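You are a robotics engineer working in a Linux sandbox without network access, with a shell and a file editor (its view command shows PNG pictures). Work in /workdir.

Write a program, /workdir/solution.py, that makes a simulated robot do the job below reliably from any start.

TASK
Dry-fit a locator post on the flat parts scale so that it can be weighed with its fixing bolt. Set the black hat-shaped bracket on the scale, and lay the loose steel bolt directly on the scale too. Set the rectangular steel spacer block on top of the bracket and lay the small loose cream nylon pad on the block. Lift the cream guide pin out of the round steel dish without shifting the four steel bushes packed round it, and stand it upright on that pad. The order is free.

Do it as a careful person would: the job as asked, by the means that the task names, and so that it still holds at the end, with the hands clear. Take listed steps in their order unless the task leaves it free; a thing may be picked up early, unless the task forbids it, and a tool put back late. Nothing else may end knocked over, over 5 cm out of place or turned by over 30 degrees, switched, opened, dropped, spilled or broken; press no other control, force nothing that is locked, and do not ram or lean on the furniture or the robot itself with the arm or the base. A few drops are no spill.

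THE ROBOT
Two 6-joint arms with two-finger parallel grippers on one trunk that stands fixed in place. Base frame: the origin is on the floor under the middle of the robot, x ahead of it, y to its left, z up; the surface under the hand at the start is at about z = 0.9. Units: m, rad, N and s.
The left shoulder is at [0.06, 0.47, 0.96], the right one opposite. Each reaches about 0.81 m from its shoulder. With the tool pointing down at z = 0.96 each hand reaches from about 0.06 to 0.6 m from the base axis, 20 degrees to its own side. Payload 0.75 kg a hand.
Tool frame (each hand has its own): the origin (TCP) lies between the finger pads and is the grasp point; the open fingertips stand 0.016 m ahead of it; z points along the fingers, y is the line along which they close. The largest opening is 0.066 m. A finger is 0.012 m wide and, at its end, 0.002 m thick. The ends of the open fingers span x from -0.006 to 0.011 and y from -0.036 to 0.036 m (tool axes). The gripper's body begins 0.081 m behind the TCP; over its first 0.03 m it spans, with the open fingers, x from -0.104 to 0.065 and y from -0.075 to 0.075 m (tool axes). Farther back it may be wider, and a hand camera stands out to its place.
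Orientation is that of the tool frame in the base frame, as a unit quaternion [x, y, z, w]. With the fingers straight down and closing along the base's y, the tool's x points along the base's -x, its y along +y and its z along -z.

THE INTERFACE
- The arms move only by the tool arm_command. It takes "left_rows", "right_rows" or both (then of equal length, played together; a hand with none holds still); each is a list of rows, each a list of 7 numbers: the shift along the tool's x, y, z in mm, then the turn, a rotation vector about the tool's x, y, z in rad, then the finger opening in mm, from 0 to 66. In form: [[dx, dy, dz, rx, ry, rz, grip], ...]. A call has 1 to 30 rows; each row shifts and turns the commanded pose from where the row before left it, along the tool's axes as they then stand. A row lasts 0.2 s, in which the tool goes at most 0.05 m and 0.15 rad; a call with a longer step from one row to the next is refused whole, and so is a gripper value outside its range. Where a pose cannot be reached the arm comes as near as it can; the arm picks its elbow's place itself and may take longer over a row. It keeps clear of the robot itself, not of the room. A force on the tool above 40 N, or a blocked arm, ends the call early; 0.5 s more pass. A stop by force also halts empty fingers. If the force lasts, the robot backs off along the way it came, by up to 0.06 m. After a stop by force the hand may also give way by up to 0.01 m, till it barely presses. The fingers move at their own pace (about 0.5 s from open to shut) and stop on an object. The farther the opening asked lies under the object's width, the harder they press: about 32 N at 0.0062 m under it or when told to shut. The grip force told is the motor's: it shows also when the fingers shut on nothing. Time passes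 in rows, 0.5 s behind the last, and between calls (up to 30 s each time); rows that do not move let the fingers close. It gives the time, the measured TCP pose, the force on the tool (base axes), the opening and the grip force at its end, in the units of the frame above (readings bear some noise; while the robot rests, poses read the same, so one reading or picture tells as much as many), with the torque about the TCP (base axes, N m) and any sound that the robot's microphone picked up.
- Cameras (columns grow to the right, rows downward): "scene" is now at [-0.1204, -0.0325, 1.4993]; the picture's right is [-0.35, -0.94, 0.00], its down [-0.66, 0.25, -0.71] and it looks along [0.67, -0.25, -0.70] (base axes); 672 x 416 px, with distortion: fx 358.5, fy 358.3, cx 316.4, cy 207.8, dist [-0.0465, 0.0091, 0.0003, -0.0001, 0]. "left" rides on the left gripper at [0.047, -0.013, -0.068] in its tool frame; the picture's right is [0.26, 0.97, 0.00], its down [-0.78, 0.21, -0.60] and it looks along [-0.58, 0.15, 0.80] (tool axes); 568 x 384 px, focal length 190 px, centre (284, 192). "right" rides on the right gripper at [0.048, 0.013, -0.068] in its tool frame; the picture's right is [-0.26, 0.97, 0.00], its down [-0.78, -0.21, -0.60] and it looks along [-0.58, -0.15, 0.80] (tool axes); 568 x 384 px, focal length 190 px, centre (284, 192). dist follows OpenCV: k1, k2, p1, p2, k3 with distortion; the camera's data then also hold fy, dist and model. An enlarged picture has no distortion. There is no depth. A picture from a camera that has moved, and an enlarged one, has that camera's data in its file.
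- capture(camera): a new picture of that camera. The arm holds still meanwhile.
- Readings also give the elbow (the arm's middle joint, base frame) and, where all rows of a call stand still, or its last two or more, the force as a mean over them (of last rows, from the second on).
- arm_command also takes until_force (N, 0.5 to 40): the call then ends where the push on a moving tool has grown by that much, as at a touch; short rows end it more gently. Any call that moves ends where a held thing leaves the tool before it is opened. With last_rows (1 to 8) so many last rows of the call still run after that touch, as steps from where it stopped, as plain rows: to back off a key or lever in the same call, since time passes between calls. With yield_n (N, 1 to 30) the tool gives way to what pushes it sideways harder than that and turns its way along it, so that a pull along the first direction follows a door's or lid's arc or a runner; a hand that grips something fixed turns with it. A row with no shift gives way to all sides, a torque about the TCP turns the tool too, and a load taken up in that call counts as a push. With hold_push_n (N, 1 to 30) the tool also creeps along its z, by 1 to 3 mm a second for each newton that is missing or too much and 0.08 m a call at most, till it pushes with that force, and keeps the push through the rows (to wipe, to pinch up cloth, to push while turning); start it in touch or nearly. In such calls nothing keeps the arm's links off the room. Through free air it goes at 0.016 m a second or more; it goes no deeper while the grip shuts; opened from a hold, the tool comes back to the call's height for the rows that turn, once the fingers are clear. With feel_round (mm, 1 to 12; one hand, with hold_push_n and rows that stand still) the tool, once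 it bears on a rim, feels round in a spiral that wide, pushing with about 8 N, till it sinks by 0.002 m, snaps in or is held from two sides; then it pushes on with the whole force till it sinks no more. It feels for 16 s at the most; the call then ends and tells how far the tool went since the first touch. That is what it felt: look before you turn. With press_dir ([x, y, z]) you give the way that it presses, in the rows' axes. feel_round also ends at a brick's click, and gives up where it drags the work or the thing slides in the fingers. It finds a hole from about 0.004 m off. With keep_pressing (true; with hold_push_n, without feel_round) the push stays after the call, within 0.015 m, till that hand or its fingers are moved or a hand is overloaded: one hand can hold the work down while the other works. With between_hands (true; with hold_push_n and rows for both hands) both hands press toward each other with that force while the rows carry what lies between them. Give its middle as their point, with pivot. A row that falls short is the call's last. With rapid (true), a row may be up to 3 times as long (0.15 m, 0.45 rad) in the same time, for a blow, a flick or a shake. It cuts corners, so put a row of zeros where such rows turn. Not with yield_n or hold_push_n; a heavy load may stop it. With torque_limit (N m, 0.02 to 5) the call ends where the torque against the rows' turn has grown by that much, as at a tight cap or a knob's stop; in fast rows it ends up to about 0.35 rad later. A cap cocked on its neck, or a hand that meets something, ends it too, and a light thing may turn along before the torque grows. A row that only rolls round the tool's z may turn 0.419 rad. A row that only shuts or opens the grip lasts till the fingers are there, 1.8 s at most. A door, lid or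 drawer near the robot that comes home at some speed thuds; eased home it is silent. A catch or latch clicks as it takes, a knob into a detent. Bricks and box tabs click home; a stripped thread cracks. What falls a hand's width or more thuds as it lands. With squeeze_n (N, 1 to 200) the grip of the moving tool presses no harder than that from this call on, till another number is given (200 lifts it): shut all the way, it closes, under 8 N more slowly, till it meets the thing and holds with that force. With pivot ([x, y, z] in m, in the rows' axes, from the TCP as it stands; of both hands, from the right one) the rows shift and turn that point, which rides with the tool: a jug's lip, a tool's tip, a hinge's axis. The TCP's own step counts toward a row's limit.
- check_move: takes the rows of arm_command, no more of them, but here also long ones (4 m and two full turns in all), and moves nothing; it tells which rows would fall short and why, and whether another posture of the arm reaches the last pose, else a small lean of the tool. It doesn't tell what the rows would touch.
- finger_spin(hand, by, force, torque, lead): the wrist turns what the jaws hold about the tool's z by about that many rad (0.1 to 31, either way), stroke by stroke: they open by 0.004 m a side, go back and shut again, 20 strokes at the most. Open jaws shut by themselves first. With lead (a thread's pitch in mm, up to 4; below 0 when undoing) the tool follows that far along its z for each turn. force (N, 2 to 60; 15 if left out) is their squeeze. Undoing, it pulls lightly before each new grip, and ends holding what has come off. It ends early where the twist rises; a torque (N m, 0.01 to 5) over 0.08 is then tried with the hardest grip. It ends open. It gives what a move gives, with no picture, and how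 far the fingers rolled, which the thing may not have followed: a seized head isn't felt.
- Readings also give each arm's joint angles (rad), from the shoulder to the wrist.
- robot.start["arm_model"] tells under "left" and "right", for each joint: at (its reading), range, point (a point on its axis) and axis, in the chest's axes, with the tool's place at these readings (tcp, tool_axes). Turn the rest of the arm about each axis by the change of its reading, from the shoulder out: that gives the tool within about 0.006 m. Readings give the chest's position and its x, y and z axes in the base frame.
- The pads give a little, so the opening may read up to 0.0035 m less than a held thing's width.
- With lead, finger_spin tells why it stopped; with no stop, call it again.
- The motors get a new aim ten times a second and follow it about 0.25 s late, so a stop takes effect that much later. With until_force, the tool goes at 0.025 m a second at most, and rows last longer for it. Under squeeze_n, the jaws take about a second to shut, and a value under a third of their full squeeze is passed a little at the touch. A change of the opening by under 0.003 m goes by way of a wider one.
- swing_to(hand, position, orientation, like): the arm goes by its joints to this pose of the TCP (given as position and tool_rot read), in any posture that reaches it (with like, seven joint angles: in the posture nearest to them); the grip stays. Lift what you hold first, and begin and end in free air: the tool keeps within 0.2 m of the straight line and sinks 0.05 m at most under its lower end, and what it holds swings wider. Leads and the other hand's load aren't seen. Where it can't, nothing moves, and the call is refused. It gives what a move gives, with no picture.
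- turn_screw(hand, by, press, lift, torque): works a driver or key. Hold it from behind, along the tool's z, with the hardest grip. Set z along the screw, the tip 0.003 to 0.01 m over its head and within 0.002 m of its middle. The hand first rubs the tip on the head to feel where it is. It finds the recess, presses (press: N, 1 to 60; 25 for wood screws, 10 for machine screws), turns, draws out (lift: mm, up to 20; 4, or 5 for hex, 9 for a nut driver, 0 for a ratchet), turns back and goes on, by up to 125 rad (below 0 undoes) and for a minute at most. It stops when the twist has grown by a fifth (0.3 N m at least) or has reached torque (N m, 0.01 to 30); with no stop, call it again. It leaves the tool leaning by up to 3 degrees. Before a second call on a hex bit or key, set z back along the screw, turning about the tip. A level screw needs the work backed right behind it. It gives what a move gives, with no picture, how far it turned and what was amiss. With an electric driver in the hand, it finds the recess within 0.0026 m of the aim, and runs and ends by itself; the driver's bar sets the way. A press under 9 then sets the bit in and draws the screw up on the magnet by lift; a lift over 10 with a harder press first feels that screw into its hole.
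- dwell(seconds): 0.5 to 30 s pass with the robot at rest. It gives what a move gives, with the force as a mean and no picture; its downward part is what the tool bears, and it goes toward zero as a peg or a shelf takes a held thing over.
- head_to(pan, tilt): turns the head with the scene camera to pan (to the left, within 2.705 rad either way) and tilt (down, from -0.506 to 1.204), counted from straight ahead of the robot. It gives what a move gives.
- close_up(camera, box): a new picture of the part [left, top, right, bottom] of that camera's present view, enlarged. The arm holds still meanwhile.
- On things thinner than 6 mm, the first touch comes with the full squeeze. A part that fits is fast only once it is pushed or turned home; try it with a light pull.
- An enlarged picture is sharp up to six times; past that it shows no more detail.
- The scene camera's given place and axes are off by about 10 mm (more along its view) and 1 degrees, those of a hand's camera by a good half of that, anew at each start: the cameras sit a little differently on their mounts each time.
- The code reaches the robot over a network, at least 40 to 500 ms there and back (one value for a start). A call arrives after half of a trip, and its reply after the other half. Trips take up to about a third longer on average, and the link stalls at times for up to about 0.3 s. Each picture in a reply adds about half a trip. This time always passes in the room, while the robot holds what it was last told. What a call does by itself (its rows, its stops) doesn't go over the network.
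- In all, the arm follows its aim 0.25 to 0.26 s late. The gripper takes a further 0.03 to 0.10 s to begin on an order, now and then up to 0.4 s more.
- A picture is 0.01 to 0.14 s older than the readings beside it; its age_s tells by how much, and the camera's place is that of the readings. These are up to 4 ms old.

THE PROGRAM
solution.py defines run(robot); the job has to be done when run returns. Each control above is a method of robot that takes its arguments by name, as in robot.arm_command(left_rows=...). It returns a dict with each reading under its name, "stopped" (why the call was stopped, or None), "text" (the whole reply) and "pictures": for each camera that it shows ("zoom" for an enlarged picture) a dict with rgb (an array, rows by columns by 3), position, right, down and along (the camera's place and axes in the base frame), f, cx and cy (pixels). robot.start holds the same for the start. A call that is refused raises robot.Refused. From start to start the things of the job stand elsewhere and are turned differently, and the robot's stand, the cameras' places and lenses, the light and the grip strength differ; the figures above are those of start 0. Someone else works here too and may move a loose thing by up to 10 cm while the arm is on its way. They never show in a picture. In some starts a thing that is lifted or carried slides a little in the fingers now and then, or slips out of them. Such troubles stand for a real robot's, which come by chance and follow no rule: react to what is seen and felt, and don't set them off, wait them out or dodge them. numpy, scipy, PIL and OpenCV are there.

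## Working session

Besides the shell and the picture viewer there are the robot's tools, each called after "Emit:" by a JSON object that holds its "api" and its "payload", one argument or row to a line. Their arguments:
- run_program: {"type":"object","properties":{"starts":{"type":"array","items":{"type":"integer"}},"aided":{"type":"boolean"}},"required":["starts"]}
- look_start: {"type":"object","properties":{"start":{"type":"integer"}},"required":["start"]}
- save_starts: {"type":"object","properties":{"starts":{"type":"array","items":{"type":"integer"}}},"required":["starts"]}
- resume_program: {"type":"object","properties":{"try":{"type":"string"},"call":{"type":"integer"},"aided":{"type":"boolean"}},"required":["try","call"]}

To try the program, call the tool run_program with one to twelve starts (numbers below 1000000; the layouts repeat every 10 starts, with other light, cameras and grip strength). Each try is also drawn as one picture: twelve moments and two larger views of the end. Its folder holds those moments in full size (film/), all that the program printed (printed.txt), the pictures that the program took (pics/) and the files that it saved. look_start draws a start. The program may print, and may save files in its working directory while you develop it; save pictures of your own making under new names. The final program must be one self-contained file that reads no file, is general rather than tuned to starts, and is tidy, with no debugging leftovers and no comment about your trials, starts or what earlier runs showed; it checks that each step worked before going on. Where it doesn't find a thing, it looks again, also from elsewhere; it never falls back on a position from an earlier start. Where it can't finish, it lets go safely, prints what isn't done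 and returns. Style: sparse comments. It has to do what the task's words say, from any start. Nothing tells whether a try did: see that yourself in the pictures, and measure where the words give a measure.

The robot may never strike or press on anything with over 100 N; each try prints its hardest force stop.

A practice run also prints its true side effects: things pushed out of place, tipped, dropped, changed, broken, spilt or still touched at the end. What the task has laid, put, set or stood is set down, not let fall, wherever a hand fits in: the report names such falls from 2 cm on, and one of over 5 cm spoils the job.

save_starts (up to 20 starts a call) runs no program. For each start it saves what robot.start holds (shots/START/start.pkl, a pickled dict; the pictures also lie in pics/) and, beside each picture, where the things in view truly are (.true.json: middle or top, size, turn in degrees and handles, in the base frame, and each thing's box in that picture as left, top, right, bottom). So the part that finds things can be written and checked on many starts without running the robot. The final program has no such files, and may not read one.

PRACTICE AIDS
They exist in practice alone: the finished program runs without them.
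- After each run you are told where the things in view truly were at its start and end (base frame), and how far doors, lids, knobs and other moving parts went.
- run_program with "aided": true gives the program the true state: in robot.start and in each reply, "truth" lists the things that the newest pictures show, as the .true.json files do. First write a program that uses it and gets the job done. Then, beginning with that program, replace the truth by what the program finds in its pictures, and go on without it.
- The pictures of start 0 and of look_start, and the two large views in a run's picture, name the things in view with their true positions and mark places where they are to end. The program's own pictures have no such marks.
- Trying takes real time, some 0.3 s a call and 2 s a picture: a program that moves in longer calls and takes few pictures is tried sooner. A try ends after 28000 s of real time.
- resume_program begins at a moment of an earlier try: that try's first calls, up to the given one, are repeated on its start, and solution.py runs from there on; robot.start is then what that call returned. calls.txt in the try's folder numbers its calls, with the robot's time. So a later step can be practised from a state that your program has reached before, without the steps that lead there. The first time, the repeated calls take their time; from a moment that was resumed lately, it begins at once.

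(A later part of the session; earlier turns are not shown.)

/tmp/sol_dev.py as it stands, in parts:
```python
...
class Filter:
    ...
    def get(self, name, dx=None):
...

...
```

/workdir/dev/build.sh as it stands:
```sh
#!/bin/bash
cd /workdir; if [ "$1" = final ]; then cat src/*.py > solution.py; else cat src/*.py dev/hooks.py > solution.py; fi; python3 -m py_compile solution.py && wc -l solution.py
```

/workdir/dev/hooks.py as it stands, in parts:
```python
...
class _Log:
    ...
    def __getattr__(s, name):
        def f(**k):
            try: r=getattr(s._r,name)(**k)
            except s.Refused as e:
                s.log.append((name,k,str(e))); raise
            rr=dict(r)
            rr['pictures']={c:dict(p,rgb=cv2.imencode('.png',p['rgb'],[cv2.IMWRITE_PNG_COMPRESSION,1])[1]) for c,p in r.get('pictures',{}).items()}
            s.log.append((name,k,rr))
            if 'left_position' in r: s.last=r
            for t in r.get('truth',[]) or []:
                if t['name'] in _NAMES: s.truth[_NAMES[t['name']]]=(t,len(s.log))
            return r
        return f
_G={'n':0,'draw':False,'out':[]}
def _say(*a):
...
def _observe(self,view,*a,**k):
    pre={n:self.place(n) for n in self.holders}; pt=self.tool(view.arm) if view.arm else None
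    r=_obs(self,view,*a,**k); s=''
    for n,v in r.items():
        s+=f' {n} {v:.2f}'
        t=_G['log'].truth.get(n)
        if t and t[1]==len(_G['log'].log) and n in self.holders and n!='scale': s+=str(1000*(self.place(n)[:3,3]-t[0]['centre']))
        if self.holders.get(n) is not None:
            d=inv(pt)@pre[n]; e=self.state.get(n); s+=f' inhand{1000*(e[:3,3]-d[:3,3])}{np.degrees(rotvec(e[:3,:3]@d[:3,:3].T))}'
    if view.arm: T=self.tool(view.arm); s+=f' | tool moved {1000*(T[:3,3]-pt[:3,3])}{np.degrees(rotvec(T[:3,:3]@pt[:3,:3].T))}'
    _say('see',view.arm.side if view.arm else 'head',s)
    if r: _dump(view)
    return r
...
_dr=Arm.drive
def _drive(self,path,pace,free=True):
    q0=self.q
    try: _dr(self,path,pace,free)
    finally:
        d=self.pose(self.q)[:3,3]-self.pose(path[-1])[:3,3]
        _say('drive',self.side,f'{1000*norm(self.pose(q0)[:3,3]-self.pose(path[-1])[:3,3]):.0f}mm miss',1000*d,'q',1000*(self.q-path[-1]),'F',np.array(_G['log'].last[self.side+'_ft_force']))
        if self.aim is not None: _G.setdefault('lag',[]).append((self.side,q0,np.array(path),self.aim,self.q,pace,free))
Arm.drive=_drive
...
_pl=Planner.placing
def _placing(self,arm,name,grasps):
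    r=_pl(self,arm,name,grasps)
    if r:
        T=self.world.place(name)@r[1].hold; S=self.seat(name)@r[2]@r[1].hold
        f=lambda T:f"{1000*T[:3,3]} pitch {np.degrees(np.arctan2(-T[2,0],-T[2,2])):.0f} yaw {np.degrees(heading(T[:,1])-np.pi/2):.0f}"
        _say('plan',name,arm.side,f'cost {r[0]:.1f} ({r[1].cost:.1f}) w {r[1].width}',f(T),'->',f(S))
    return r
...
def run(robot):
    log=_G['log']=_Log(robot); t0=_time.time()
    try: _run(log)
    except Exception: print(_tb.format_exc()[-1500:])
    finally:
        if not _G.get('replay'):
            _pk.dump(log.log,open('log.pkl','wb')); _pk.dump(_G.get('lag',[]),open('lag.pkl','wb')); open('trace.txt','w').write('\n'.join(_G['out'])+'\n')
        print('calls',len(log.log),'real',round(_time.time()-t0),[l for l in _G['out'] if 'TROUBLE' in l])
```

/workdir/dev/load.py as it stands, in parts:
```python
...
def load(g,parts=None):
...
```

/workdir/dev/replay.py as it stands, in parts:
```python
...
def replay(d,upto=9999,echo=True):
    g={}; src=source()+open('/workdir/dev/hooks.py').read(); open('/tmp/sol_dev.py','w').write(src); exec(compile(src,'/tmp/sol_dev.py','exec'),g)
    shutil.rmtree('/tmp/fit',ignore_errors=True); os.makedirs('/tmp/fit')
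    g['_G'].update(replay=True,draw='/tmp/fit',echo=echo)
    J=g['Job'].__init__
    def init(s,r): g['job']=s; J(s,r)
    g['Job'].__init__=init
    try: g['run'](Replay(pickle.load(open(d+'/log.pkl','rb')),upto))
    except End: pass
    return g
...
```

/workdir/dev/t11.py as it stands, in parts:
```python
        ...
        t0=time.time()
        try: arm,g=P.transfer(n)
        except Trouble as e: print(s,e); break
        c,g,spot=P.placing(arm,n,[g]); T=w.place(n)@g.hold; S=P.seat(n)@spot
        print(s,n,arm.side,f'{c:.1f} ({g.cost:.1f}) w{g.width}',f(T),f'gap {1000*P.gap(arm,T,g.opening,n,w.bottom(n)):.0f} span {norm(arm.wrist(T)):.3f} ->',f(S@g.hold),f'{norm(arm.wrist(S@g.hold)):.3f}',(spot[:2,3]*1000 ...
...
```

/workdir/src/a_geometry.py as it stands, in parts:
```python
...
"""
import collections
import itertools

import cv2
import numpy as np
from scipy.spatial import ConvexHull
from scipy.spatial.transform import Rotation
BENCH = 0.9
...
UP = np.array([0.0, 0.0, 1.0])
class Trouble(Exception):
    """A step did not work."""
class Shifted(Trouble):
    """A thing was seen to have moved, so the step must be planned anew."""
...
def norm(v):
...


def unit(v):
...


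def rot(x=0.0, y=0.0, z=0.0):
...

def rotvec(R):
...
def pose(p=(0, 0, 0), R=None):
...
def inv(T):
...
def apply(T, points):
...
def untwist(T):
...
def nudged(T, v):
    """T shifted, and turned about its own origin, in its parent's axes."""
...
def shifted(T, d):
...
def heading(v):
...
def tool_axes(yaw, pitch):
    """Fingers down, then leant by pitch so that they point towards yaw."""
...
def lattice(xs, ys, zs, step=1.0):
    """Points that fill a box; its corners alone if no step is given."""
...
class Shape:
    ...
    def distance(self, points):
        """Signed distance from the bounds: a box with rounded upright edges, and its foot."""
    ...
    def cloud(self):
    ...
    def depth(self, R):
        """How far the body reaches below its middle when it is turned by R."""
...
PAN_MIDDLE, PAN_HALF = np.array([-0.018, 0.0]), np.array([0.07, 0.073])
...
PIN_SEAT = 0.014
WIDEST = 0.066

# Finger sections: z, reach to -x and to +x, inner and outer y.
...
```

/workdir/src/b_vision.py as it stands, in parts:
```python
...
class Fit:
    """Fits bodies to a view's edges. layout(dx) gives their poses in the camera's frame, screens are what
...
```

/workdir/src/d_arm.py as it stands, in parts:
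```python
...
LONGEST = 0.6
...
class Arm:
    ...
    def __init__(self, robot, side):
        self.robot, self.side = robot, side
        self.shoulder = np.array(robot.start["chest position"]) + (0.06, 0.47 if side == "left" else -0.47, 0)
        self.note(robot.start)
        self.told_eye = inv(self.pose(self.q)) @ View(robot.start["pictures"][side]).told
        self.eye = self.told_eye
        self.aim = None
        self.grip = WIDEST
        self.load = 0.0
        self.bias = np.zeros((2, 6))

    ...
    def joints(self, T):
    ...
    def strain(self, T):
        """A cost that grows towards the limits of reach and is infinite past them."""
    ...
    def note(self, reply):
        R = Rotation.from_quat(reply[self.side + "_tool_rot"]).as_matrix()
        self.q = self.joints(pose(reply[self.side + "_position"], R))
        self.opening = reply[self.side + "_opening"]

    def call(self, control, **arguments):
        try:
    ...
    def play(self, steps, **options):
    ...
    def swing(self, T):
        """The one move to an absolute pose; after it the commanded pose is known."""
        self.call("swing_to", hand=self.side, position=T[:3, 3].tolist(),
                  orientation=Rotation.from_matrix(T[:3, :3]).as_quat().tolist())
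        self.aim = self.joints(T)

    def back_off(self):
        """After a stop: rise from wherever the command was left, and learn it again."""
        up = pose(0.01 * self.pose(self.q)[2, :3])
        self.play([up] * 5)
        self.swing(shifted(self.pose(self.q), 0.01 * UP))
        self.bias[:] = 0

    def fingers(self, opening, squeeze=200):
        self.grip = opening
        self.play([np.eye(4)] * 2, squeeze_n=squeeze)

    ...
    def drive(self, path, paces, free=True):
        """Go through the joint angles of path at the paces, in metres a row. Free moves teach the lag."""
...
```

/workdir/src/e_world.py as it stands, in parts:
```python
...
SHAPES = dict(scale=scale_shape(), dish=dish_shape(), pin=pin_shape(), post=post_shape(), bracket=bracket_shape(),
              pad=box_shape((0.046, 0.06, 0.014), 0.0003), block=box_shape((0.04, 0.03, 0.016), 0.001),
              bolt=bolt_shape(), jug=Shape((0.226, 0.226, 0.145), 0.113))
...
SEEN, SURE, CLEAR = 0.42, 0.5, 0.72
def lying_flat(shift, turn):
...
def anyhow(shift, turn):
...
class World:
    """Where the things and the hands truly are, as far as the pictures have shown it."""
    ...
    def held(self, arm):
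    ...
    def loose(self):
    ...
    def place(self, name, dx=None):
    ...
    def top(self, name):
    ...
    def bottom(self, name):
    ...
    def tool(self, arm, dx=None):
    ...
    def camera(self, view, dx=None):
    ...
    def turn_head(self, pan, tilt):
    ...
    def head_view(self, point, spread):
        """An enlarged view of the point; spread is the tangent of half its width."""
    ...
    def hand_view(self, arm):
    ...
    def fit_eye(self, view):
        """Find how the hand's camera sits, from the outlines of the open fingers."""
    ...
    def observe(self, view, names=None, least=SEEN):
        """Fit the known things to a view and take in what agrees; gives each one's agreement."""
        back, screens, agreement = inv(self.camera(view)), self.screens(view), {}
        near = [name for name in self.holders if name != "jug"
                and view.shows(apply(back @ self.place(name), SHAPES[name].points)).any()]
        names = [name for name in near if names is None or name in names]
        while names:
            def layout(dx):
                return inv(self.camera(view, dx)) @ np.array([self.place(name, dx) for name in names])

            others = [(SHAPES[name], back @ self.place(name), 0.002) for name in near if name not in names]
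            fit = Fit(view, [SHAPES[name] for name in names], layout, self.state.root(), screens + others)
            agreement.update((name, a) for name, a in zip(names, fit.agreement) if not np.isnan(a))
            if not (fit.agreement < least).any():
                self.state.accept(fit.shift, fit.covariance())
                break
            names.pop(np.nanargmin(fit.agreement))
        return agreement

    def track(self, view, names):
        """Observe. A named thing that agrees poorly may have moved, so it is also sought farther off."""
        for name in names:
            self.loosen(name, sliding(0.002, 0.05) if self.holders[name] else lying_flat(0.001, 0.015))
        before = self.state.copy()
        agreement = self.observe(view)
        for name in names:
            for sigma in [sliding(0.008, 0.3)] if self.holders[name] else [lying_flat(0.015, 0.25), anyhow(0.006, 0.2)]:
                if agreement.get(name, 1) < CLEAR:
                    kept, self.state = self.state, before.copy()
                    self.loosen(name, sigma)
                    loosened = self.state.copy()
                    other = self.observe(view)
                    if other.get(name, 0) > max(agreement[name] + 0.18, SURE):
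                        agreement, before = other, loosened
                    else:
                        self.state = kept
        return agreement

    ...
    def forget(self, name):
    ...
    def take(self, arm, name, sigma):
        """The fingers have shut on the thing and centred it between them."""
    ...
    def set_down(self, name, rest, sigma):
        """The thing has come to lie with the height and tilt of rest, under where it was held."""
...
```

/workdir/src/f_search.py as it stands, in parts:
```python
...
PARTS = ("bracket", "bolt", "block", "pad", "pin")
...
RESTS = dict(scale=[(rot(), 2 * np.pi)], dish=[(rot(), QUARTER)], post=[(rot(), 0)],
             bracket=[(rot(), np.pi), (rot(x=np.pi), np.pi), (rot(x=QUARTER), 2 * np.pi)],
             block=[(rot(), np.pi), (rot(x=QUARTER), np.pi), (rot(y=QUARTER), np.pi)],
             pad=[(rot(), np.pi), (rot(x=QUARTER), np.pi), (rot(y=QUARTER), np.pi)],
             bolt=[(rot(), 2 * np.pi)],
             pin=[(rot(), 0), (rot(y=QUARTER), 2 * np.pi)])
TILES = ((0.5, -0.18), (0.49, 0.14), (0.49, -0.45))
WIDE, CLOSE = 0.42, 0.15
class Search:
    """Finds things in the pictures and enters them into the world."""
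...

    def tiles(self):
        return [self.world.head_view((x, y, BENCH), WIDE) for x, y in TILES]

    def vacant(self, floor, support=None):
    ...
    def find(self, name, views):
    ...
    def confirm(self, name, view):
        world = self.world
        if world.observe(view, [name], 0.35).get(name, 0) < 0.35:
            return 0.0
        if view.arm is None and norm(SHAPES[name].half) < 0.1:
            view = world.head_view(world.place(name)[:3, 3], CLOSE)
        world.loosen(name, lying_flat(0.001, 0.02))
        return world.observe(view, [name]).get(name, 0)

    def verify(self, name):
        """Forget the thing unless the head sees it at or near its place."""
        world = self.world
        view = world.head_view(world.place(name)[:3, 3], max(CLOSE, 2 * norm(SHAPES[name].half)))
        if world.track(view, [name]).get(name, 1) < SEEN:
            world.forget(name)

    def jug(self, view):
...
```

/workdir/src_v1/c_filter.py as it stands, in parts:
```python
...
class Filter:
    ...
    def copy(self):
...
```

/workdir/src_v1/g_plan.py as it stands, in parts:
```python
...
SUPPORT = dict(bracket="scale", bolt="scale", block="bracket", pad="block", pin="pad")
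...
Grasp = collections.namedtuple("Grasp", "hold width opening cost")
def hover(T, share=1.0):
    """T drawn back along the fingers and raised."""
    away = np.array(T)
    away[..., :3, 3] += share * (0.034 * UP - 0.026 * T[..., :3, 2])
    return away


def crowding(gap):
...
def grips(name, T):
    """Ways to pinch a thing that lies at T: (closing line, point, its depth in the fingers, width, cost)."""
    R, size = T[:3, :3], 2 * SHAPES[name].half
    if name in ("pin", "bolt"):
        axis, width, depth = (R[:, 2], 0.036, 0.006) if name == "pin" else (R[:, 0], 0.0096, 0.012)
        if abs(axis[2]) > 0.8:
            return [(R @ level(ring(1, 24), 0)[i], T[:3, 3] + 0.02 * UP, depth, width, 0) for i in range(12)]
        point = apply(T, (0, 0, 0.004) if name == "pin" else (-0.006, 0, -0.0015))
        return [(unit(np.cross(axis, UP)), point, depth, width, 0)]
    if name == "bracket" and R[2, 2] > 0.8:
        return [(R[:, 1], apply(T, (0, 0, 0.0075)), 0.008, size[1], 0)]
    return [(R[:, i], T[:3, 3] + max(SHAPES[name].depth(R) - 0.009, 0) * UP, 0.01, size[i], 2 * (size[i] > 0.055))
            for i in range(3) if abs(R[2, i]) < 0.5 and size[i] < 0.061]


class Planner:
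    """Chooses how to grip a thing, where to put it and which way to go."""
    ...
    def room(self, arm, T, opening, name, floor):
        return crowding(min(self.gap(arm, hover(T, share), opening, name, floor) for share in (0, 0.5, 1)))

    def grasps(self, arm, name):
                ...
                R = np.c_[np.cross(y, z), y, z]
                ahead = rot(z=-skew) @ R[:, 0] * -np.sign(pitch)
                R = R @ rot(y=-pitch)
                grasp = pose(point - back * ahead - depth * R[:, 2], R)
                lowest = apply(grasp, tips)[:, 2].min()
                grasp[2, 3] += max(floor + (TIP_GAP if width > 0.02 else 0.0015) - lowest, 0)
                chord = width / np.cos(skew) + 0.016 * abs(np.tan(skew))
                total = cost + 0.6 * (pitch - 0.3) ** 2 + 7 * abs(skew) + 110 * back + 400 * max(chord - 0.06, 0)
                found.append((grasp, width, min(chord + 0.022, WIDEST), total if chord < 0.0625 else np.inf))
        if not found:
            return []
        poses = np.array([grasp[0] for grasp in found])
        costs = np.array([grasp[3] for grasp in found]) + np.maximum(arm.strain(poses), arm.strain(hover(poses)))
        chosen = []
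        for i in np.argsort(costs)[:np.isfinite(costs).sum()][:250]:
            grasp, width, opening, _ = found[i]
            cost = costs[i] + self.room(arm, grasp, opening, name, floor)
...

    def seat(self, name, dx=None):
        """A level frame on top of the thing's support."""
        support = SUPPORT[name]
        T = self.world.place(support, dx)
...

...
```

```bash
cd /workdir; python3 - <<'EOF'
def sub(path, a, b):
    s=open(path).read(); assert s.count(a)==1,(path,a,s.count(a)); open(path,'w').write(s.replace(a,b))
sub('src/a_geometry.py','import collections\n','import collections\nimport contextlib\n')
D='src/d_arm.py'
sub(D,'''        self.opening = reply[self.side + "_opening"]
''','''        self.opening = reply[self.side + "_opening"]
        self.posture = list(reply[self.side + "_joint angles"])
''')
sub(D,'''position=T[:3, 3].tolist(),
''','''position=T[:3, 3].tolist(), like=self.posture,
''')
sub(D,'''    def back_off(self):
        """After a stop: rise from wherever the command was left, and learn it again."""
        up = pose(0.01 * self.pose(self.q)[2, :3])
        self.play([up] * 5)
''','''    def upright_steps(self, rise, count):
        return [pose(rise * self.pose(self.q)[2, :3])] * count

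    def back_off(self):
        """Rise from wherever the command was left, and learn it again."""
        self.play(self.upright_steps(0.008, 5))
''')
sub(D,'''    def fingers(self, opening, squeeze=200):
        self.grip = opening
''','''    def let_go(self):
        """Lower what the fingers hold till it touches, and open them."""
        self.aim = None
        with contextlib.suppress(Trouble):
            self.play(self.upright_steps(-0.005, 60), until_force=25)
        self.fingers(self.opening + 2 * SPARE)
        self.back_off()

    def gripping(self):
        return self.grip == 0 and self.opening > 0.004

    def fingers(self, opening, squeeze=200):
        self.grip = min(opening, WIDEST)
''')
sub('src/a_geometry.py','WIDEST = 0.066\n','WIDEST, SPARE = 0.066, 0.011\n')
E='src/e_world.py'
sub(E,'''        """Fit the known things to a view and take in what agrees; gives each one's agreement."""
        back, screens, agreement = inv(self.camera(view)), self.screens(view), {}
''','''        """Fit the known things to a view and take in what agrees; gives each one's agreement, nan if unclear."""
        back, screens = inv(self.camera(view)), self.screens(view)
        agreement = collections.defaultdict(lambda: np.nan)
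''')
sub(E,'''            agreement.update((name, a) for name, a in zip(names, fit.agreement) if not np.isnan(a))
''','''            for name, outline, share in zip(names, fit.outlines, fit.agreement):
                agreement[name] = share if share >= least or outline.length > 4 * Fit.SHORTEST else np.nan
''')
sub(E,'agreement.get(name, 1) < CLEAR','agreement[name] < CLEAR')
sub(E,'other.get(name, 0) > max','other[name] > max')
F='src/f_search.py'
sub(F,'''        if world.observe(view, [name], 0.35).get(name, 0) < 0.35:''','''        if not world.observe(view, [name], 0.35)[name] >= 0.35:''')
sub(F,'''[name]).get(name, 0)
''','''[name])[name]
''')
sub(F,'''[name]).get(name, 1) < SEEN''','''[name])[name] < SEEN''')

G='src/g_plan.py'
s=open(G).read()
s=s.replace('share * (0.034 * UP - 0.026 * T[..., :3, 2])','share * (0.046 * UP - 0.035 * T[..., :3, 2])')
s=s.replace('for share in (0, 0.5, 1)))','for share in (0, 0.3, 0.6, 1)))')
s=s.replace('T[:3, 3] + 0.02 * UP, depth','T[:3, 3] + 0.014 * UP, depth')
s=s.replace('min(chord + 0.022, WIDEST)','min(chord + 2 * SPARE, WIDEST)')
s=s[:s.index('    def seat(self')]+'''    def seat(self, support):
        """A level frame on top of the support, or on the bench if there is none."""
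        if support is None:
            return pose(BENCH * UP)
        T = self.world.place(support)
        middle = apply(T, (*PAN_MIDDLE, 0)) if support == "scale" else T[:3, 3]
        if support == "pad":
            middle = (middle + 2 * self.world.place("block")[:3, 3]) / 3
        return pose((*middle[:2], self.world.top(support)), rot(z=heading(T[:, 0])))

    def in_place(self, name):
        support = SUPPORT[name]
        T = inv(self.seat(support)) @ self.world.place(name)
        if abs(T[2, 3] - SHAPES[name].half[2]) > 0.004 or abs(T[2, 2]) < 0.97 and name != "bolt":
            return False
        if support == "scale":
            return (abs(apply(T, SHAPES[name].cloud())[:, :2]) < PAN_HALF + 0.003).all()
        return norm(T[:2, 3]) < 0.01

    def spots(self, name, support):
        """Where the thing may end, in the frame of its seat, and what speaks against each place."""
        world, shape, seat = self.world, SHAPES[name], self.seat(support)
        flips = (rot(), rot(x=np.pi)) if name in ("block", "pad") else (rot(),)
        middles = lattice((-0.05, 0.05), (-0.06, 0.06), (0, 0), 0.01) if support == "scale" else np.zeros((1, 3))
        footprint = lattice(*np.c_[-shape.half, shape.half][:2], (0, 0), 0.012)
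        neighbours = [other for other in world.loose() if other != name and world.bottom(other) > seat[2, 3] - 0.005]
        for middle, turn, flip in itertools.product(middles, range(24), flips):
            spot = pose(middle + shape.half * UP, rot(z=turn * np.pi / 12) @ flip)
            cost = 0.0 if turn % 6 == 0 or name == "pin" else 0.3 if support == "scale" else 2.0
            if support == "scale":
                points = apply(spot, footprint)
                margins = np.r_[PAN_HALF - points[:, :2].max(0), PAN_HALF + points[:, :2].min(0)]
                if margins.min() < 0.006:
                    continue
                cost += (max(0.016 - margins.min(), 0) / 0.01) ** 2
                for other in neighbours:
                    cost += crowding(SHAPES[other].distance(apply(inv(world.place(other)) @ seat, points)).min() / 2)
                if name == "bracket":
                    # Leave room for the bolt, and stay within reach of the arm that will bring the pin.
                    far = norm(apply(seat, middle)[:2] - world.arms[1].shoulder[:2])
                    cost += (max(0.062 - margins.max(), 0) / 0.008) ** 2 + (max(far - 0.65, 0) / 0.04) ** 2
                    cost += 8 * norm(middle)
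            yield spot, cost

    def spare_spots(self, name):
        """Free places on the bench where the thing can wait."""
        world, shape = self.world, SHAPES[name]
        others = [other for other in world.loose() if other != name]
        for middle in lattice((0.35, 0.55), (-0.44, 0.36), (BENCH, BENCH), 0.04):
            gap = min(SHAPES[other].distance(apply(inv(world.place(other)), [middle + 0.01 * UP]))[0] for other in others)
            cost = crowding((gap - norm(shape.half[:2])) / 2) + 10 * norm(middle - world.place(name)[:3, 3])
            for (unusual, (R, _)), turn in itertools.product(enumerate(RESTS[name]), range(12)):
                yield pose((*middle[:2], shape.depth(R)), rot(z=turn * np.pi / 6) @ R), cost + 3 * unusual

    def placing(self, arm, name, support, grasps):
        """The cheapest grasp and spot together: (cost, grasp, spot), or None."""
        spots = self.spots(name, support) if support else self.spare_spots(name)
        spots = sorted((spot for spot in spots if np.isfinite(spot[1])), key=lambda spot: spot[1])[:2000]
        if not grasps or not spots:
            return None
        seat, (spots, costs) = self.seat(support), map(np.array, zip(*spots))
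        tools = (seat @ spots)[:, None] @ np.array([grasp.hold for grasp in grasps])
        costs = costs[:, None] + [grasp.cost for grasp in grasps]
        costs += np.maximum(arm.strain(tools), arm.strain(hover(tools, 0.7)))
        costs[tools[..., 2, 2] > -0.3] = np.inf
        best = (np.inf, None, None)
        for index in np.argsort(costs, None)[:400]:
            i, j = np.unravel_index(index, costs.shape)
            if costs[i, j] >= best[0]:
                break
            cost = costs[i, j] + self.room(arm, tools[i, j], grasps[j].opening, name, seat[2, 3])
            if cost < best[0]:
                best = (cost, grasps[j], spots[i])
        return best if np.isfinite(best[0]) else None

    def transfer(self, name, support):
        """The arm and the grasp that serve best to bring the thing onto the support."""
        plans = [(self.placing(arm, name, support, self.grasps(arm, name)), arm) for arm in self.world.arms]
        plans = [(plan[0], arm, plan[1]) for plan, arm in plans if plan]
        if not plans:
            raise Trouble(f"no grip brings the {name} to its place")
        return min(plans, key=lambda plan: plan[0])[1:]

    def raised(self, arm, T, z):
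        T = shifted(T, max(z - T[2, 3], 0) * UP)
        wrist = arm.wrist(T)
        over = norm(wrist[:2]) - np.sqrt(max((LONGEST - 0.002) ** 2 - wrist[2] ** 2, 0.01))
        return shifted(T, -max(over, 0) * unit(wrist * (1, 1, 0)))

    def route(self, arm, goal):
        """Tool poses that lead up, across and down to the goal, as low as is safe, and the room at each."""
        start, best = self.world.tool(arm), (np.inf,)
        ends = [(T[:3, 3], self.gap(arm, T, arm.opening) - 0.002) for T in (start, goal)]
        for rise in (0, 0.015, 0.03, 0.05, 0.08, 0.12, 0.16, 0.2):
            z = max(start[2, 3], goal[2, 3]) + rise
            stops = [start, self.raised(arm, start, z), self.raised(arm, goal, z), goal]
            across = arm.joints(np.array(stops[1:3]))
            count = int(abs(across[1] - across[0]) @ (20, 16, 12, 4, 8, 3)) + 2
            path = straight(*stops[:2]) + [arm.pose(q) for q in np.linspace(*across, count)[1:]] + straight(*stops[2:])
            gaps = np.array([self.gap(arm, T, arm.opening) for T in path])
            wanted = [min(0.016, *(gap + 0.3 * norm(T[:2, 3] - at[:2]) for at, gap in ends)) for T in path]
            lack = (wanted - gaps).max()
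            if lack < best[0] - 0.001:
                best = (lack, path, gaps)
            if lack <= 0:
                break
        if best[0] > 0.013:
            raise Trouble(f"the {arm.side} hand finds no clear way")
        return best[1:]


def straight(start, end, step=0.012):
    move = np.r_[end[:3, 3] - start[:3, 3], rotvec(end[:3, :3] @ start[:3, :3].T)]
    count = int(max(norm(move[:3]) / step, norm(move[3:]) / 0.1)) + 1
    return [nudged(start, move * (i + 1) / count) for i in range(count)]


'''
open(G,'w').write(s)
EOF
cat > src/h_job.py <<'EOF'
# ---------------------------------------------------------------- the job

# Paces in metres a row.
FAST, CARRY, NEAR, SLOW = 0.035, 0.02, 0.008, 0.004
PARKED = dict(right=(0.2, -0.5, 1.2), left=(0.24, 0.44, 1.2))
HEAD_POSES = ((-0.22, 0.76), (-0.55, 0.85), (0.2, 0.85))
# Hand poses that overlook a point: turn, pitch, distance short of it and height.
OVERLOOKS = ((0, 0.35, 0.17, 1.1), (-0.5, 0.1, 0.14, 1.09), (0.4, 0.5, 0.12, 1.1), (0, 0.1, 0.2, 1.13), (0, 0.6, 0.1, 1.13))
THINGS = ("scale", "dish", "pin", "bracket", "pad", "block", "bolt")
ROUNDS, TRIES = 12, 8


class Job:
    def __init__(self, robot):
        self.world = World(robot)
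        self.search = Search(self.world)
        self.planner = Planner(self.world)
        self.parked, self.placed = set(), set()
        self.tries = collections.Counter()

    # ------------------------------------------------ moving and looking

    def follow(self, arm, path, paces, free=True):
        self.parked.discard(arm)
        arm.drive([self.world.goal(arm, T) for T in path], paces * np.ones(len(path)), free)
        if self.world.held(arm) and not arm.gripping():
            raise Trouble(f"the {self.world.held(arm)} has slipped out of the fingers")

    def travel(self, arm, goal):
        path, gaps = self.planner.route(arm, goal)
        paces = (0.6 * minimum_filter1d(gaps, 3)).clip(0.006, CARRY if self.world.held(arm) else FAST)
        self.follow(arm, path, paces)

    def glide(self, arm, goal, pace=SLOW, free=True):
        self.follow(arm, straight(self.world.tool(arm), goal), pace, free)

    def park(self, arm):
        if arm not in self.parked:
            goal = pose(PARKED[arm.side], tool_axes(0, 0))
            if arm.aim is None:
                arm.swing(goal)
            else:
                self.travel(arm, goal)
            self.parked.add(arm)

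    def make_way(self, arm):
        for other in self.world.arms:
            if other is not arm:
                self.park(other)

    def look(self, arm, *needed):
        """Take a picture from the hand; the needed things must be where they were thought to be."""
        world = self.world
        before = [world.state.get(name) for name in needed]
        agreement = world.track(world.hand_view(arm), needed)
        for name in needed:
            if agreement[name] < SEEN:
                raise Trouble(f"the {name} is not where it was")
        for name, T in zip(needed, before):
            change = untwist(inv(T) @ world.state.get(name))
            if norm(change[:3]) > 0.006 or norm(change[3:]) > 0.1:
                raise Shifted(f"the {name} has shifted")

    def overlook(self, arm, point, turn, pitch, short, height):
        yaw = heading(point - arm.shoulder)
        T = pose(point - rot(z=yaw)[:, 0] * short, tool_axes(yaw + turn * np.sign(yaw), pitch))
        self.travel(arm, self.planner.raised(arm, T, height))
        return self.world.hand_view(arm)

    def calibrate(self, arm):
        """Before an arm's first work, learn where its camera and its hand truly are."""
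        world = self.world
        for overlook in OVERLOOKS:
            if arm.sightings < 2:
                view = self.overlook(arm, world.place("scale")[:3, 3], *overlook)
                if arm.eye is not arm.told_eye or world.fit_eye(view):
                    arm.sightings += world.observe(view)["scale"] > 0.6
        if arm.sightings < 2:
            raise Trouble(f"the {arm.side} hand's camera does not make out the scale")

    def missing(self):
        return [name for name in THINGS if name not in self.world]

    def survey(self):
        """Check where the things are, and seek those that are missing: with the head, then with the hands."""
        world, search = self.world, self.search
        world.turn_head(*HEAD_POSES[0])
        for name in (*PARTS[::-1], "dish", "scale"):
            if name in world and not any(SUPPORT[other] == name and self.done(other) for other in PARTS):
                search.verify(name)
        for head_pose in HEAD_POSES:
            if self.missing():
                world.turn_head(*head_pose)
                search.complete(self.missing())
        for x, y in TILES:
            if set(self.missing()) & set(PARTS) and "scale" in world:
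                arm = min(world.arms, key=lambda arm: abs(arm.shoulder[1] - y))
                self.make_way(arm)
                self.calibrate(arm)
                view = self.overlook(arm, np.array([x, y, BENCH]), *OVERLOOKS[3])
                world.observe(view)
                for name in self.missing():
                    search.find(name, [view])
        self.make_way(None)

    # ------------------------------------------------ picking and putting

    def approach(self, arm, goal, name, tolerance, pace=SLOW):
        """Go to goal(), look at the thing, and correct till the tool is within the tolerance across the fingers."""
        world = self.world
        self.glide(arm, goal(), pace)
        self.look(arm, name)
        for _ in range(5):
            if world.tool(arm)[2, 3] - goal()[2, 3] > 0.007:
                raise Trouble(f"something holds the {arm.side} hand up")
            error = untwist(inv(goal()) @ world.tool(arm))
            if abs(error[1]) < tolerance and norm(error[:3]) < 0.0025 and norm(error[3:]) < 0.025:
                return
            self.glide(arm, goal())

    def pick(self, name, support):
        world = self.world
        arm, grasp = self.planner.transfer(name, support)
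        self.make_way(arm)
        self.calibrate(arm)

        def goal(share):
            return lambda: hover(world.place(name) @ grasp.hold, share)

        self.travel(arm, goal(1)())
        arm.fingers(grasp.opening)
        self.look(arm, name)
        self.approach(arm, goal(0.3), name, min((grasp.opening - grasp.width) / 8, 0.002), NEAR)
        self.approach(arm, goal(0), name, 0.0007 if name == "pin" else 0.002)
        self.placed.discard(name)
        if name == "pin":
            arm.fingers(0.0, 4)
        arm.fingers(0.0)
        if not -0.005 < arm.opening - grasp.width < 0.004:
            raise Trouble(f"the fingers missed the {name}")
        world.take(arm, name, anyhow(0.0015, 0.1 if name in ("pad", "block") else 0.03))
        self.glide(arm, self.planner.raised(arm, world.tool(arm), world.tool(arm)[2, 3] + 0.04))
        self.look(arm, name)

    def put(self, name, support):
        """Set the held thing on the support, or on a free part of the bench if there is none."""
        world, planner, arm = self.world, self.planner, self.world.holders[name]
        opening = min(arm.opening + 2 * SPARE, WIDEST)
        plan = planner.placing(arm, name, support, [Grasp(inv(world.state.get(name)), arm.opening, opening, 0)])
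        if plan is None:
            raise Trouble(f"the {name} cannot be brought to its place as it is held")

        def rest():
            return planner.seat(support) @ plan[2]

        def goal(height):
            return lambda: shifted(rest() @ inv(world.state.get(name)), height * UP)

        def height():
            return world.bottom(name) - planner.seat(support)[2, 3]

        self.travel(arm, goal(0.022)())
        self.look(arm, name, *([support] if support else []))
        self.approach(arm, goal(0.007), name, 0.002)
        for push in (0.001, 0.002, 0.003):
            if height() > 0.0008:
                self.glide(arm, shifted(world.tool(arm), -(height() + push) * UP), free=False)
        self.look(arm, name)
        if height() > 0.006:
            raise Trouble(f"the {name} does not come down")
        world.set_down(name, rest(), lying_flat(0.001, 0.02))
        if support:
            self.placed.add(name)
        arm.fingers(opening)
        self.glide(arm, hover(world.tool(arm), 0.7), NEAR)
        self.look(arm, name)

    # ------------------------------------------------ the order of work

    def done(self, name):
        if name not in self.world.loose():
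            return False
        return name == "scale" or name in self.placed and self.done(SUPPORT[name]) and self.planner.in_place(name)

    def pending(self):
        return [name for name in PARTS if name in self.world and not self.done(name) and self.done(SUPPORT[name])
                and self.tries[name] < TRIES]

    def burden(self, name):
        """The topmost part that lies on the thing, or the thing itself."""
        world = self.world
        for other in set(PARTS) & set(world.loose()) - {name}:
            on_top = world.bottom(other) > max(world.top(name) - 0.005, world.bottom(name) + 0.005)
            if on_top and norm(world.place(other)[:2, 3] - world.place(name)[:2, 3]) < 0.025:
                return self.burden(other)
        return name

    def bring(self, name):
        world = self.world
        self.tries[name] += 1
        first = self.burden(name)
        support = SUPPORT[name] if first == name else None
        for arm in world.arms:
            if world.held(arm) != first:
                self.free(arm)
        try:
            if world.holders[first] is None:
                self.pick(first, support)
            self.put(first, support)
        except Shifted as shift:
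            print(shift)

    def free(self, arm):
        """Leave the arm empty and ready to move, whatever it was stopped in."""
        world, name = self.world, self.world.held(arm)
        if name is None and arm.grip == 0:
            arm.fingers(arm.opening + 2 * SPARE)
        if arm.aim is None:
            arm.back_off()
        if name:
            arm.fingers(0.0)
            try:
                if arm.gripping():
                    return self.put(name, None)
            except Trouble as trouble:
                print(trouble)
                if arm.gripping():
                    arm.let_go()
            world.forget(name)

    def clear(self):
        for arm in self.world.arms:
            if arm not in self.parked:
                self.free(arm)
        self.make_way(None)

    def work(self):
        with contextlib.suppress(Trouble):
            self.make_way(None)
        for _ in range(ROUNDS):
            try:
                self.clear()
                self.survey()
                if not self.pending():
                    return
                while self.pending():
                    self.bring(self.pending()[0])
            except Trouble as trouble:
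                print(trouble)
        with contextlib.suppress(Trouble):
            self.clear()


def run(robot):
    job = Job(robot)
    job.work()
    for name in PARTS:
        if not job.done(name):
            print(f"not done: the {name} is not on the {SUPPORT[name]}")
EOF
python3 - <<'EOF'
def sub(path, a, b):
    s=open(path).read(); assert s.count(a)==1,(path,a,s.count(a)); open(path,'w').write(s.replace(a,b))
sub('/workdir/src/a_geometry.py','from scipy.spatial import ConvexHull','from scipy.ndimage import minimum_filter1d\nfrom scipy.spatial import ConvexHull')
sub('/workdir/src/d_arm.py','        self.aim = None\n        self.grip','        self.sightings = 0\n        self.aim = None\n        self.grip')
F='/workdir/src/f_search.py'
sub(F,'''    def tiles(self):
        return [self.world.head_view((x, y, BENCH), WIDE) for x, y in TILES]
''','''    def complete(self, names):
        """Seek the things, and the obstacles that are not yet known, from where the head stands."""
        world = self.world
        tiles = [world.head_view((x, y, BENCH), WIDE) for x, y in TILES]
        for view in tiles:
            world.observe(view)
        for name in ["post"] * ("post" not in world) + names:
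            self.find(name, tiles)
        if "jug" not in world and "scale" in world:
            for view in tiles:
                world.observe(view)
            self.jug(tiles[2])
''')
H='/workdir/dev/hooks.py'
sub(H,"    for n,v in r.items():\n","    for n,v in list(r.items()):\n        if v!=v: continue\n")
sub(H,'''def _drive(self,path,pace,free=True):
    q0=self.q
''','''def _drive(self,path,pace,free=True):
    q0=self.q; b0=self.bias.copy()
''')
sub(H,"self.aim,self.q,pace,free))","self.aim,self.q,pace,free,b0,self.load))")
sub(H,'''def _placing(self,arm,name,grasps):
    r=_pl(self,arm,name,grasps)''','''def _placing(self,arm,name,support,grasps):
    r=_pl(self,arm,name,support,grasps)''')
sub(H,"S=self.seat(name)@","S=self.seat(support)@")
sub(H,'''            try: r=getattr(s._r,name)(**k)
''','''            t0=_time.time()
            try: r=getattr(s._r,name)(**k); _G['rt'][name]=_G['rt'].get(name,0)+_time.time()-t0
''')
sub(H,"_G={'n':0,","_G={'rt':{},'n':0,")
sub(H,"round(_time.time()-t0),[l","round(_time.time()-t0),{k:round(v) for k,v in _G['rt'].items() if v>5},[l")
T='/workdir/dev/t11.py'
sub(T,'P.transfer(n)','P.transfer(n,SUPPORT[n])'); sub(T,'P.placing(arm,n,[g])','P.placing(arm,n,SUPPORT[n],[g])'); sub(T,'P.seat(n)','P.seat(SUPPORT[n])')
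EOF
python3 dev/t11.py "range(10)"; python3 -c "
import pickle; s=pickle.load(open('shots/0/start.pkl','rb')); print(list(s))"
```

```text
0 bracket right 0.2 (0.1) w0.044 [ 372. -287.  926.] p22 y-252 gap 52 span 0.384 -> [437. -60. 944.] p22 y0 0.537 [  0. -10.] 1.9s
0 bolt right 1.8 (0.6) w0.0096 [ 339. -405.  917.] p40 y-73 gap 30 span 0.325 -> [408.   0. 935.] p40 y0 0.534 [-30.  50.] 3.2s
0 block right 0.1 (0.1) w0.03 [ 486. -183.  919.] p22 y-243 gap 24 span 0.530 -> [436. -60. 959.] p22 y0 0.541 [0. 0.] 0.7s
0 pad right 2.0 (2.0) w0.06 [ 580. -252.  919.] p22 y18 gap 32 span 0.510 -> [440. -64. 975.] p22 y90 0.543 [0. 0.] 1.7s
0 pin left 0.2 (0.2) w0.036 [467. 154. 987.] p46 y-75 gap 28 span 0.442 -> [ 438.  -56. 1043.] p46 y-60 0.552 [0. 0.] 1.0s
1 bracket right 0.3 (0.1) w0.044 [ 466. -280.  925.] p32 y-33 gap 43 span 0.425 -> [467. -14. 943.] p32 y90 0.558 [-20. -10.] 2.1s
1 bolt right 1.1 (0.4) w0.0096 [ 381. -126.  916.] p46 y-30 gap 18 span 0.470 -> [537. -33. 934.] p46 y90 0.571 [ 50. -30.] 3.8s
1 block right 0.4 (0.4) w0.04 [ 361. -186.  918.] p40 y-39 gap 31 span 0.431 -> [467. -16. 958.] p40 y90 0.542 [0. 0.] 1.1s
1 pad right 4.5 (4.5) w0.06 [ 696. -165.  916.] p51 y-14 gap 11 span 0.600 -> [459. -10. 972.] p51 y-0 0.539 [0. 0.] 1.0s
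1 pin left 0.1 (0.1) w0.036 [513. 203. 988.] p40 y-60 gap 28 span 0.456 -> [ 464.   -7. 1044.] p40 y-45 0.551 [0. 0.] 0.8s
2 bracket right 9.8 (9.3) w0.044 [ 446. -410.  923.] p58 y1 gap 6 span 0.234 -> [367. -40. 941.] p58 y0 0.460 [-10.  10.] 1.8s
2 bolt right 0.8 (0.1) w0.0096 [ 312. -250.  919.] p-0 y-269 gap 38 span 0.370 -> [ 380. -100.  937.] p-0 y0 0.520 [-10. -50.] 3.3s
2 block right 0.0 (0.0) w0.03 [ 394. -213.  919.] p22 y60 gap 53 span 0.382 -> [370. -40. 959.] p22 y0 0.524 [0. 0.] 0.8s
2 pad right 0.0 (0.0) w0.046 [ 530. -286.  919.] p22 y20 gap 54 span 0.454 -> [374. -44. 975.] p22 y90 0.512 [0. 0.] 1.1s
2 pin left 0.1 (0.0) w0.036 [411. 153. 988.] p32 y-75 gap 28 span 0.436 -> [ 372.  -37. 1044.] p32 y-60 0.552 [0. 0.] 0.8s
3 bracket right 2.7 (0.8) w0.044 [ 549. -357.  926.] p12 y-1 gap 9 span 0.489 -> [452. -97. 944.] p12 y90 0.544 [-40.  20.] 1.8s
3 bolt right 0.1 (0.1) w0.0096 [ 346. -338.  918.] p22 y76 gap 18 span 0.310 -> [ 522. -143.  936.] p22 y90 0.550 [ 30. -30.] 2.8s
3 block right 0.0 (0.0) w0.04 [ 489. -257.  919.] p22 y76 gap 38 span 0.458 -> [448. -95. 959.] p22 y0 0.522 [0. 0.] 0.8s
3 pad right 2.7 (2.7) w0.06 [ 605. -265.  918.] p40 y-13 gap 11 span 0.493 -> [446. -95. 974.] p40 y0 0.484 [0. 0.] 3.2s
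3 pin left 0.3 (0.2) w0.036 [519.  90. 987.] p51 y-75 gap 29 span 0.502 -> [ 450.  -91. 1043.] p51 y-60 0.568 [0. 0.] 1.0s
4 bracket right 0.1 (0.0) w0.044 [ 543. -286.  926.] p22 y51 gap 34 span 0.478 -> [418. -40. 944.] p22 y0 0.542 [ 0. 10.] 1.9s
4 bolt right 0.8 (0.1) w0.0096 [ 317. -387.  919.] p-0 y-68 gap 27 span 0.314 -> [ 407. -100.  937.] p-0 y0 0.537 [-20. -50.] 3.4s
4 block right 0.0 (0.0) w0.04 [ 392. -254.  919.] p22 y4 gap 62 span 0.363 -> [421. -44. 959.] p22 y90 0.536 [0. 0.] 0.9s
4 pad right 0.0 (0.0) w0.046 [ 546. -190.  919.] p32 y-269 gap 43 span 0.534 -> [416. -40. 975.] p32 y-0 0.530 [0. 0.] 1.2s
4 pin left 0.1 (0.1) w0.036 [448. 154. 988.] p40 y-75 gap 28 span 0.442 -> [ 418.  -37. 1044.] p40 y-45 0.549 [0. 0.] 0.9s
5 bracket right 1.1 (0.0) w0.044 [ 553. -379.  925.] p32 y-46 gap 27 span 0.471 -> [478. -69. 943.] p32 y0 0.531 [-10.  30.] 1.8s
5 bolt right 0.2 (0.1) w0.0096 [ 384. -408.  919.] p-0 y66 gap 17 span 0.366 -> [ 466. -149.  937.] p-0 y0 0.547 [-20. -50.] 2.8s
5 block right 0.1 (0.1) w0.04 [ 474. -288.  919.] p32 y-7 gap 42 span 0.387 -> [482. -74. 959.] p32 y90 0.539 [0. 0.] 0.8s
5 pad right 0.1 (0.1) w0.046 [ 561. -282.  919.] p32 y40 gap 34 span 0.455 -> [482. -74. 975.] p32 y90 0.544 [0. 0.] 1.0s
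5 pin left 0.3 (0.2) w0.036 [519. 106. 987.] p51 y-75 gap 29 span 0.495 -> [ 479.  -66. 1043.] p51 y-45 0.566 [0. 0.] 0.6s
6 bracket right 0.9 (0.0) w0.044 [ 482. -348.  926.] p22 y31 gap 35 span 0.398 -> [462. -84. 944.] p22 y90 0.536 [-30.  10.] 1.8s
6 bolt right 0.6 (0.0) w0.0096 [ 396. -373.  918.] p22 y77 gap 23 span 0.351 -> [ 532. -120.  936.] p22 y75 0.555 [ 40. -30.] 2.6s
6 block right 0.0 (0.0) w0.03 [ 344. -193.  919.] p22 y49 gap 47 span 0.353 -> [458. -81. 959.] p22 y0 0.538 [0. 0.] 1.0s
6 pad right 4.8 (4.8) w0.06 [ 703. -234.  917.] p46 y-4 gap 8 span 0.565 -> [461. -88. 973.] p46 y84 0.479 [0. 0.] 1.2s
6 pin left 0.3 (0.2) w0.036 [519. 114. 987.] p51 y-75 gap 29 span 0.491 -> [ 460.  -77. 1043.] p51 y-60 0.563 [0. 0.] 0.8s
7 bracket right 0.2 (0.1) w0.044 [ 469. -326.  926.] p22 y-264 gap 29 span 0.449 -> [420. -40. 944.] p22 y0 0.543 [ 0. 10.] 1.8s
7 bolt right 0.8 (0.1) w0.0096 [ 377. -362.  919.] p-0 y33 gap 52 span 0.371 -> [ 409. -100.  937.] p-0 y0 0.539 [-20. -50.] 2.8s
7 block right 0.0 (0.0) w0.03 [ 530. -210.  919.] p22 y10 gap 38 span 0.489 -> [423. -44. 959.] p22 y90 0.538 [0. 0.] 0.8s
7 pad right 0.0 (0.0) w0.046 [ 613. -208.  919.] p32 y43 gap 26 span 0.528 -> [418. -40. 975.] p32 y0 0.531 [0. 0.] 1.2s
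7 pin left 0.1 (0.1) w0.036 [450. 154. 988.] p40 y-75 gap 28 span 0.444 -> [ 421.  -37. 1044.] p40 y-60 0.548 [0. 0.] 1.0s
8 bracket right 0.2 (0.0) w0.044 [ 501. -206.  926.] p22 y-253 gap 50 span 0.524 -> [442. -60. 944.] p22 y0 0.539 [-10. -10.] 2.0s
8 bolt right 2.0 (0.1) w0.0096 [ 308. -332.  918.] p22 y26 gap 61 span 0.253 -> [415.   0. 936.] p22 y0 0.570 [-30.  50.] 2.8s
8 block right 0.0 (0.0) w0.04 [ 449. -348.  919.] p22 y74 gap 33 span 0.399 -> [445. -64. 959.] p22 y90 0.540 [0. 0.] 0.8s
8 pad right 2.0 (2.0) w0.06 [ 626. -250.  919.] p32 y-20 gap 19 span 0.547 -> [440. -60. 975.] p32 y0 0.526 [0. 0.] 2.4s
8 pin left 0.2 (0.2) w0.036 [479. 150. 987.] p46 y0 gap 28 span 0.453 -> [ 443.  -56. 1043.] p46 y-60 0.554 [0. 0.] 0.6s
9 bracket right 0.3 (0.2) w0.044 [ 534. -396.  926.] p22 y-92 gap 24 span 0.522 -> [434. -60. 944.] p22 y0 0.535 [  0. -10.] 1.5s
9 bolt right 1.7 (0.3) w0.0096 [ 314. -378.  918.] p-25 y42 gap 45 span 0.377 -> [396.   0. 936.] p-25 y-180 0.556 [-30.  50.] 2.5s
9 block right 0.0 (0.0) w0.04 [ 334. -261.  919.] p22 y1 gap 62 span 0.322 -> [433. -60. 959.] p22 y-0 0.540 [0. 0.] 0.7s
9 pad right 0.2 (0.2) w0.046 [ 548. -244.  919.] p22 y-259 gap 22 span 0.544 -> [437. -64. 975.] p22 y90 0.541 [0. 0.] 1.2s
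9 pin left 0.2 (0.2) w0.036 [464. 154. 987.] p46 y-75 gap 28 span 0.440 -> [ 435.  -56. 1043.] p46 y-60 0.550 [0. 0.] 0.9s
['stopped', 'text', 't', 'left_position', 'left_tool_rot', 'left_ft_force', 'left_ft_torque', 'left_opening', 'left_finger_force', 'left_joint angles', 'left_elbow', 'right_position', 'right_tool_rot', 'right_ft_force', 'right_ft_torque', 'right_opening', 'right_finger_force', 'right_joint angles', 'right_elbow', 'chest position', 'chest axes', 'head pan, tilt', 'pictures', 'arm_model']
```

```bash
cd /workdir; python3 - <<'EOF'
import json,glob
for s in range(10):
    tr=json.load(open(glob.glob(f'shots/{s}/pics/*scene*.true.json')[0])); tr=tr if isinstance(tr,list) else tr['things']
    for t in tr:
        if 'jug' in t['name']: print(s,{k:v for k,v in t.items() if k!='name'})
print([t['name'] for t in tr])
EOF
ls shots/2/pics
```

```text
0 {'centre': [0.44, -0.58, 0.972], 'size': [0.173, 0.12, 0.145], 'yaw': 120.0, 'tilt': 0, 'foot_top_z': [0.9, 1.045], 'handles': [[0.4, -0.51, 0.98]], 'box': [413, 116, 472, 188]}
1 {'centre': [0.49, -0.53, 0.972], 'size': [0.173, 0.12, 0.145], 'yaw': 120.0, 'tilt': 0, 'foot_top_z': [0.9, 1.045], 'handles': [[0.45, -0.46, 0.98]], 'box': [411, 176, 464, 232]}
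2 {'centre': [0.44, -0.58, 0.972], 'size': [0.173, 0.12, 0.145], 'yaw': 120.0, 'tilt': 0, 'foot_top_z': [0.9, 1.045], 'handles': [[0.4, -0.51, 0.98]], 'box': [428, 185, 483, 252]}
3 {'centre': [0.44, -0.53, 0.972], 'size': [0.173, 0.12, 0.145], 'yaw': 120.0, 'tilt': 0, 'foot_top_z': [0.9, 1.045], 'handles': [[0.4, -0.46, 0.98]], 'box': [448, 177, 509, 243]}
4 {'centre': [0.44, -0.58, 0.972], 'size': [0.173, 0.12, 0.145], 'yaw': 120.0, 'tilt': 0, 'foot_top_z': [0.9, 1.045], 'handles': [[0.4, -0.51, 0.98]], 'box': [557, 93, 654, 177]}
5 {'centre': [0.44, -0.58, 0.972], 'size': [0.173, 0.12, 0.145], 'yaw': 120.0, 'tilt': 0, 'foot_top_z': [0.9, 1.045], 'handles': [[0.4, -0.51, 0.98]], 'box': [401, 201, 447, 257]}
6 {'centre': [0.44, -0.58, 0.972], 'size': [0.173, 0.12, 0.145], 'yaw': 120.0, 'tilt': 0, 'foot_top_z': [0.9, 1.045], 'handles': [[0.4, -0.51, 0.98]], 'box': [423, 211, 472, 271]}
7 {'centre': [0.44, -0.58, 0.972], 'size': [0.173, 0.12, 0.145], 'yaw': 120.0, 'tilt': 0, 'foot_top_z': [0.9, 1.045], 'handles': [[0.4, -0.51, 0.98]], 'box': [409, 149, 464, 217]}
8 {'centre': [0.44, -0.58, 0.972], 'size': [0.173, 0.12, 0.145], 'yaw': 120.0, 'tilt': 0, 'foot_top_z': [0.9, 1.045], 'handles': [[0.4, -0.51, 0.98]], 'box': [592, 170, 678, 260]}
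9 {'centre': [0.44, -0.58, 0.972], 'size': [0.173, 0.12, 0.145], 'yaw': 120.0, 'tilt': 0, 'foot_top_z': [0.9, 1.045], 'handles': [[0.4, -0.51, 0.98]], 'box': [416, 144, 472, 211]}
['black hat bracket', 'parts scale pan', 'bolt', 'low steel spacer block', 'spare nylon rest pad', 'nylon guide pin', 'steel spacer bush', 'steel spacer bush', 'steel spacer bush', 'steel spacer bush', 'measuring jug', 'parts scale', 'steel parts dish', 'parts scale tare button']
000_left.json
000_left.png
000_left.true.json
000_right.json
000_right.png
000_right.true.json
000_scene.json
000_scene.png
000_scene.true.json
```

View /workdir/shots/2/pics/000_scene.png

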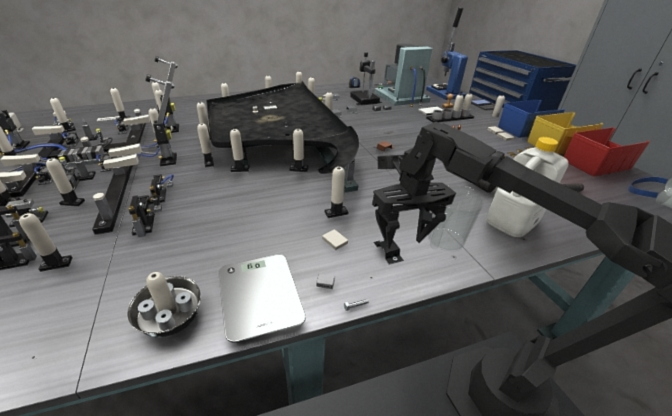

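```bash
cd /workdir; python3 - <<'EOF'
def sub(path, a, b):
    s=open(path).read(); assert s.count(a)==1,(path,a,s.count(a)); open(path,'w').write(s.replace(a,b))
sub('src/g_plan.py','''        return [(R[:, 1], apply(T, (0, 0, 0.0075)), 0.008, size[1], 0)]''','''        return [(R[:, 1], apply(T, (0, 0, 0.0075)), 0.008, size[1], 0),
                (R[:, 0], apply(T, (0, 0, 0.0055)), 0.0095, 0.0485, 3)]''')
EOF
python3 dev/t11.py "(2,3)" | grep bracket; dev/build.sh
```

```text
2 bracket right 3.5 (3.4) w0.0485 [ 453. -405.  925.] p32 y-89 gap 39 span 0.448 -> [384. -45. 943.] p32 y-270 0.480 [ 0. 10.] 2.1s
3 bracket right 2.7 (0.8) w0.044 [ 549. -357.  926.] p12 y-1 gap 9 span 0.489 -> [452. -97. 944.] p12 y90 0.544 [-40.  20.] 2.0s
1688 solution.py
```

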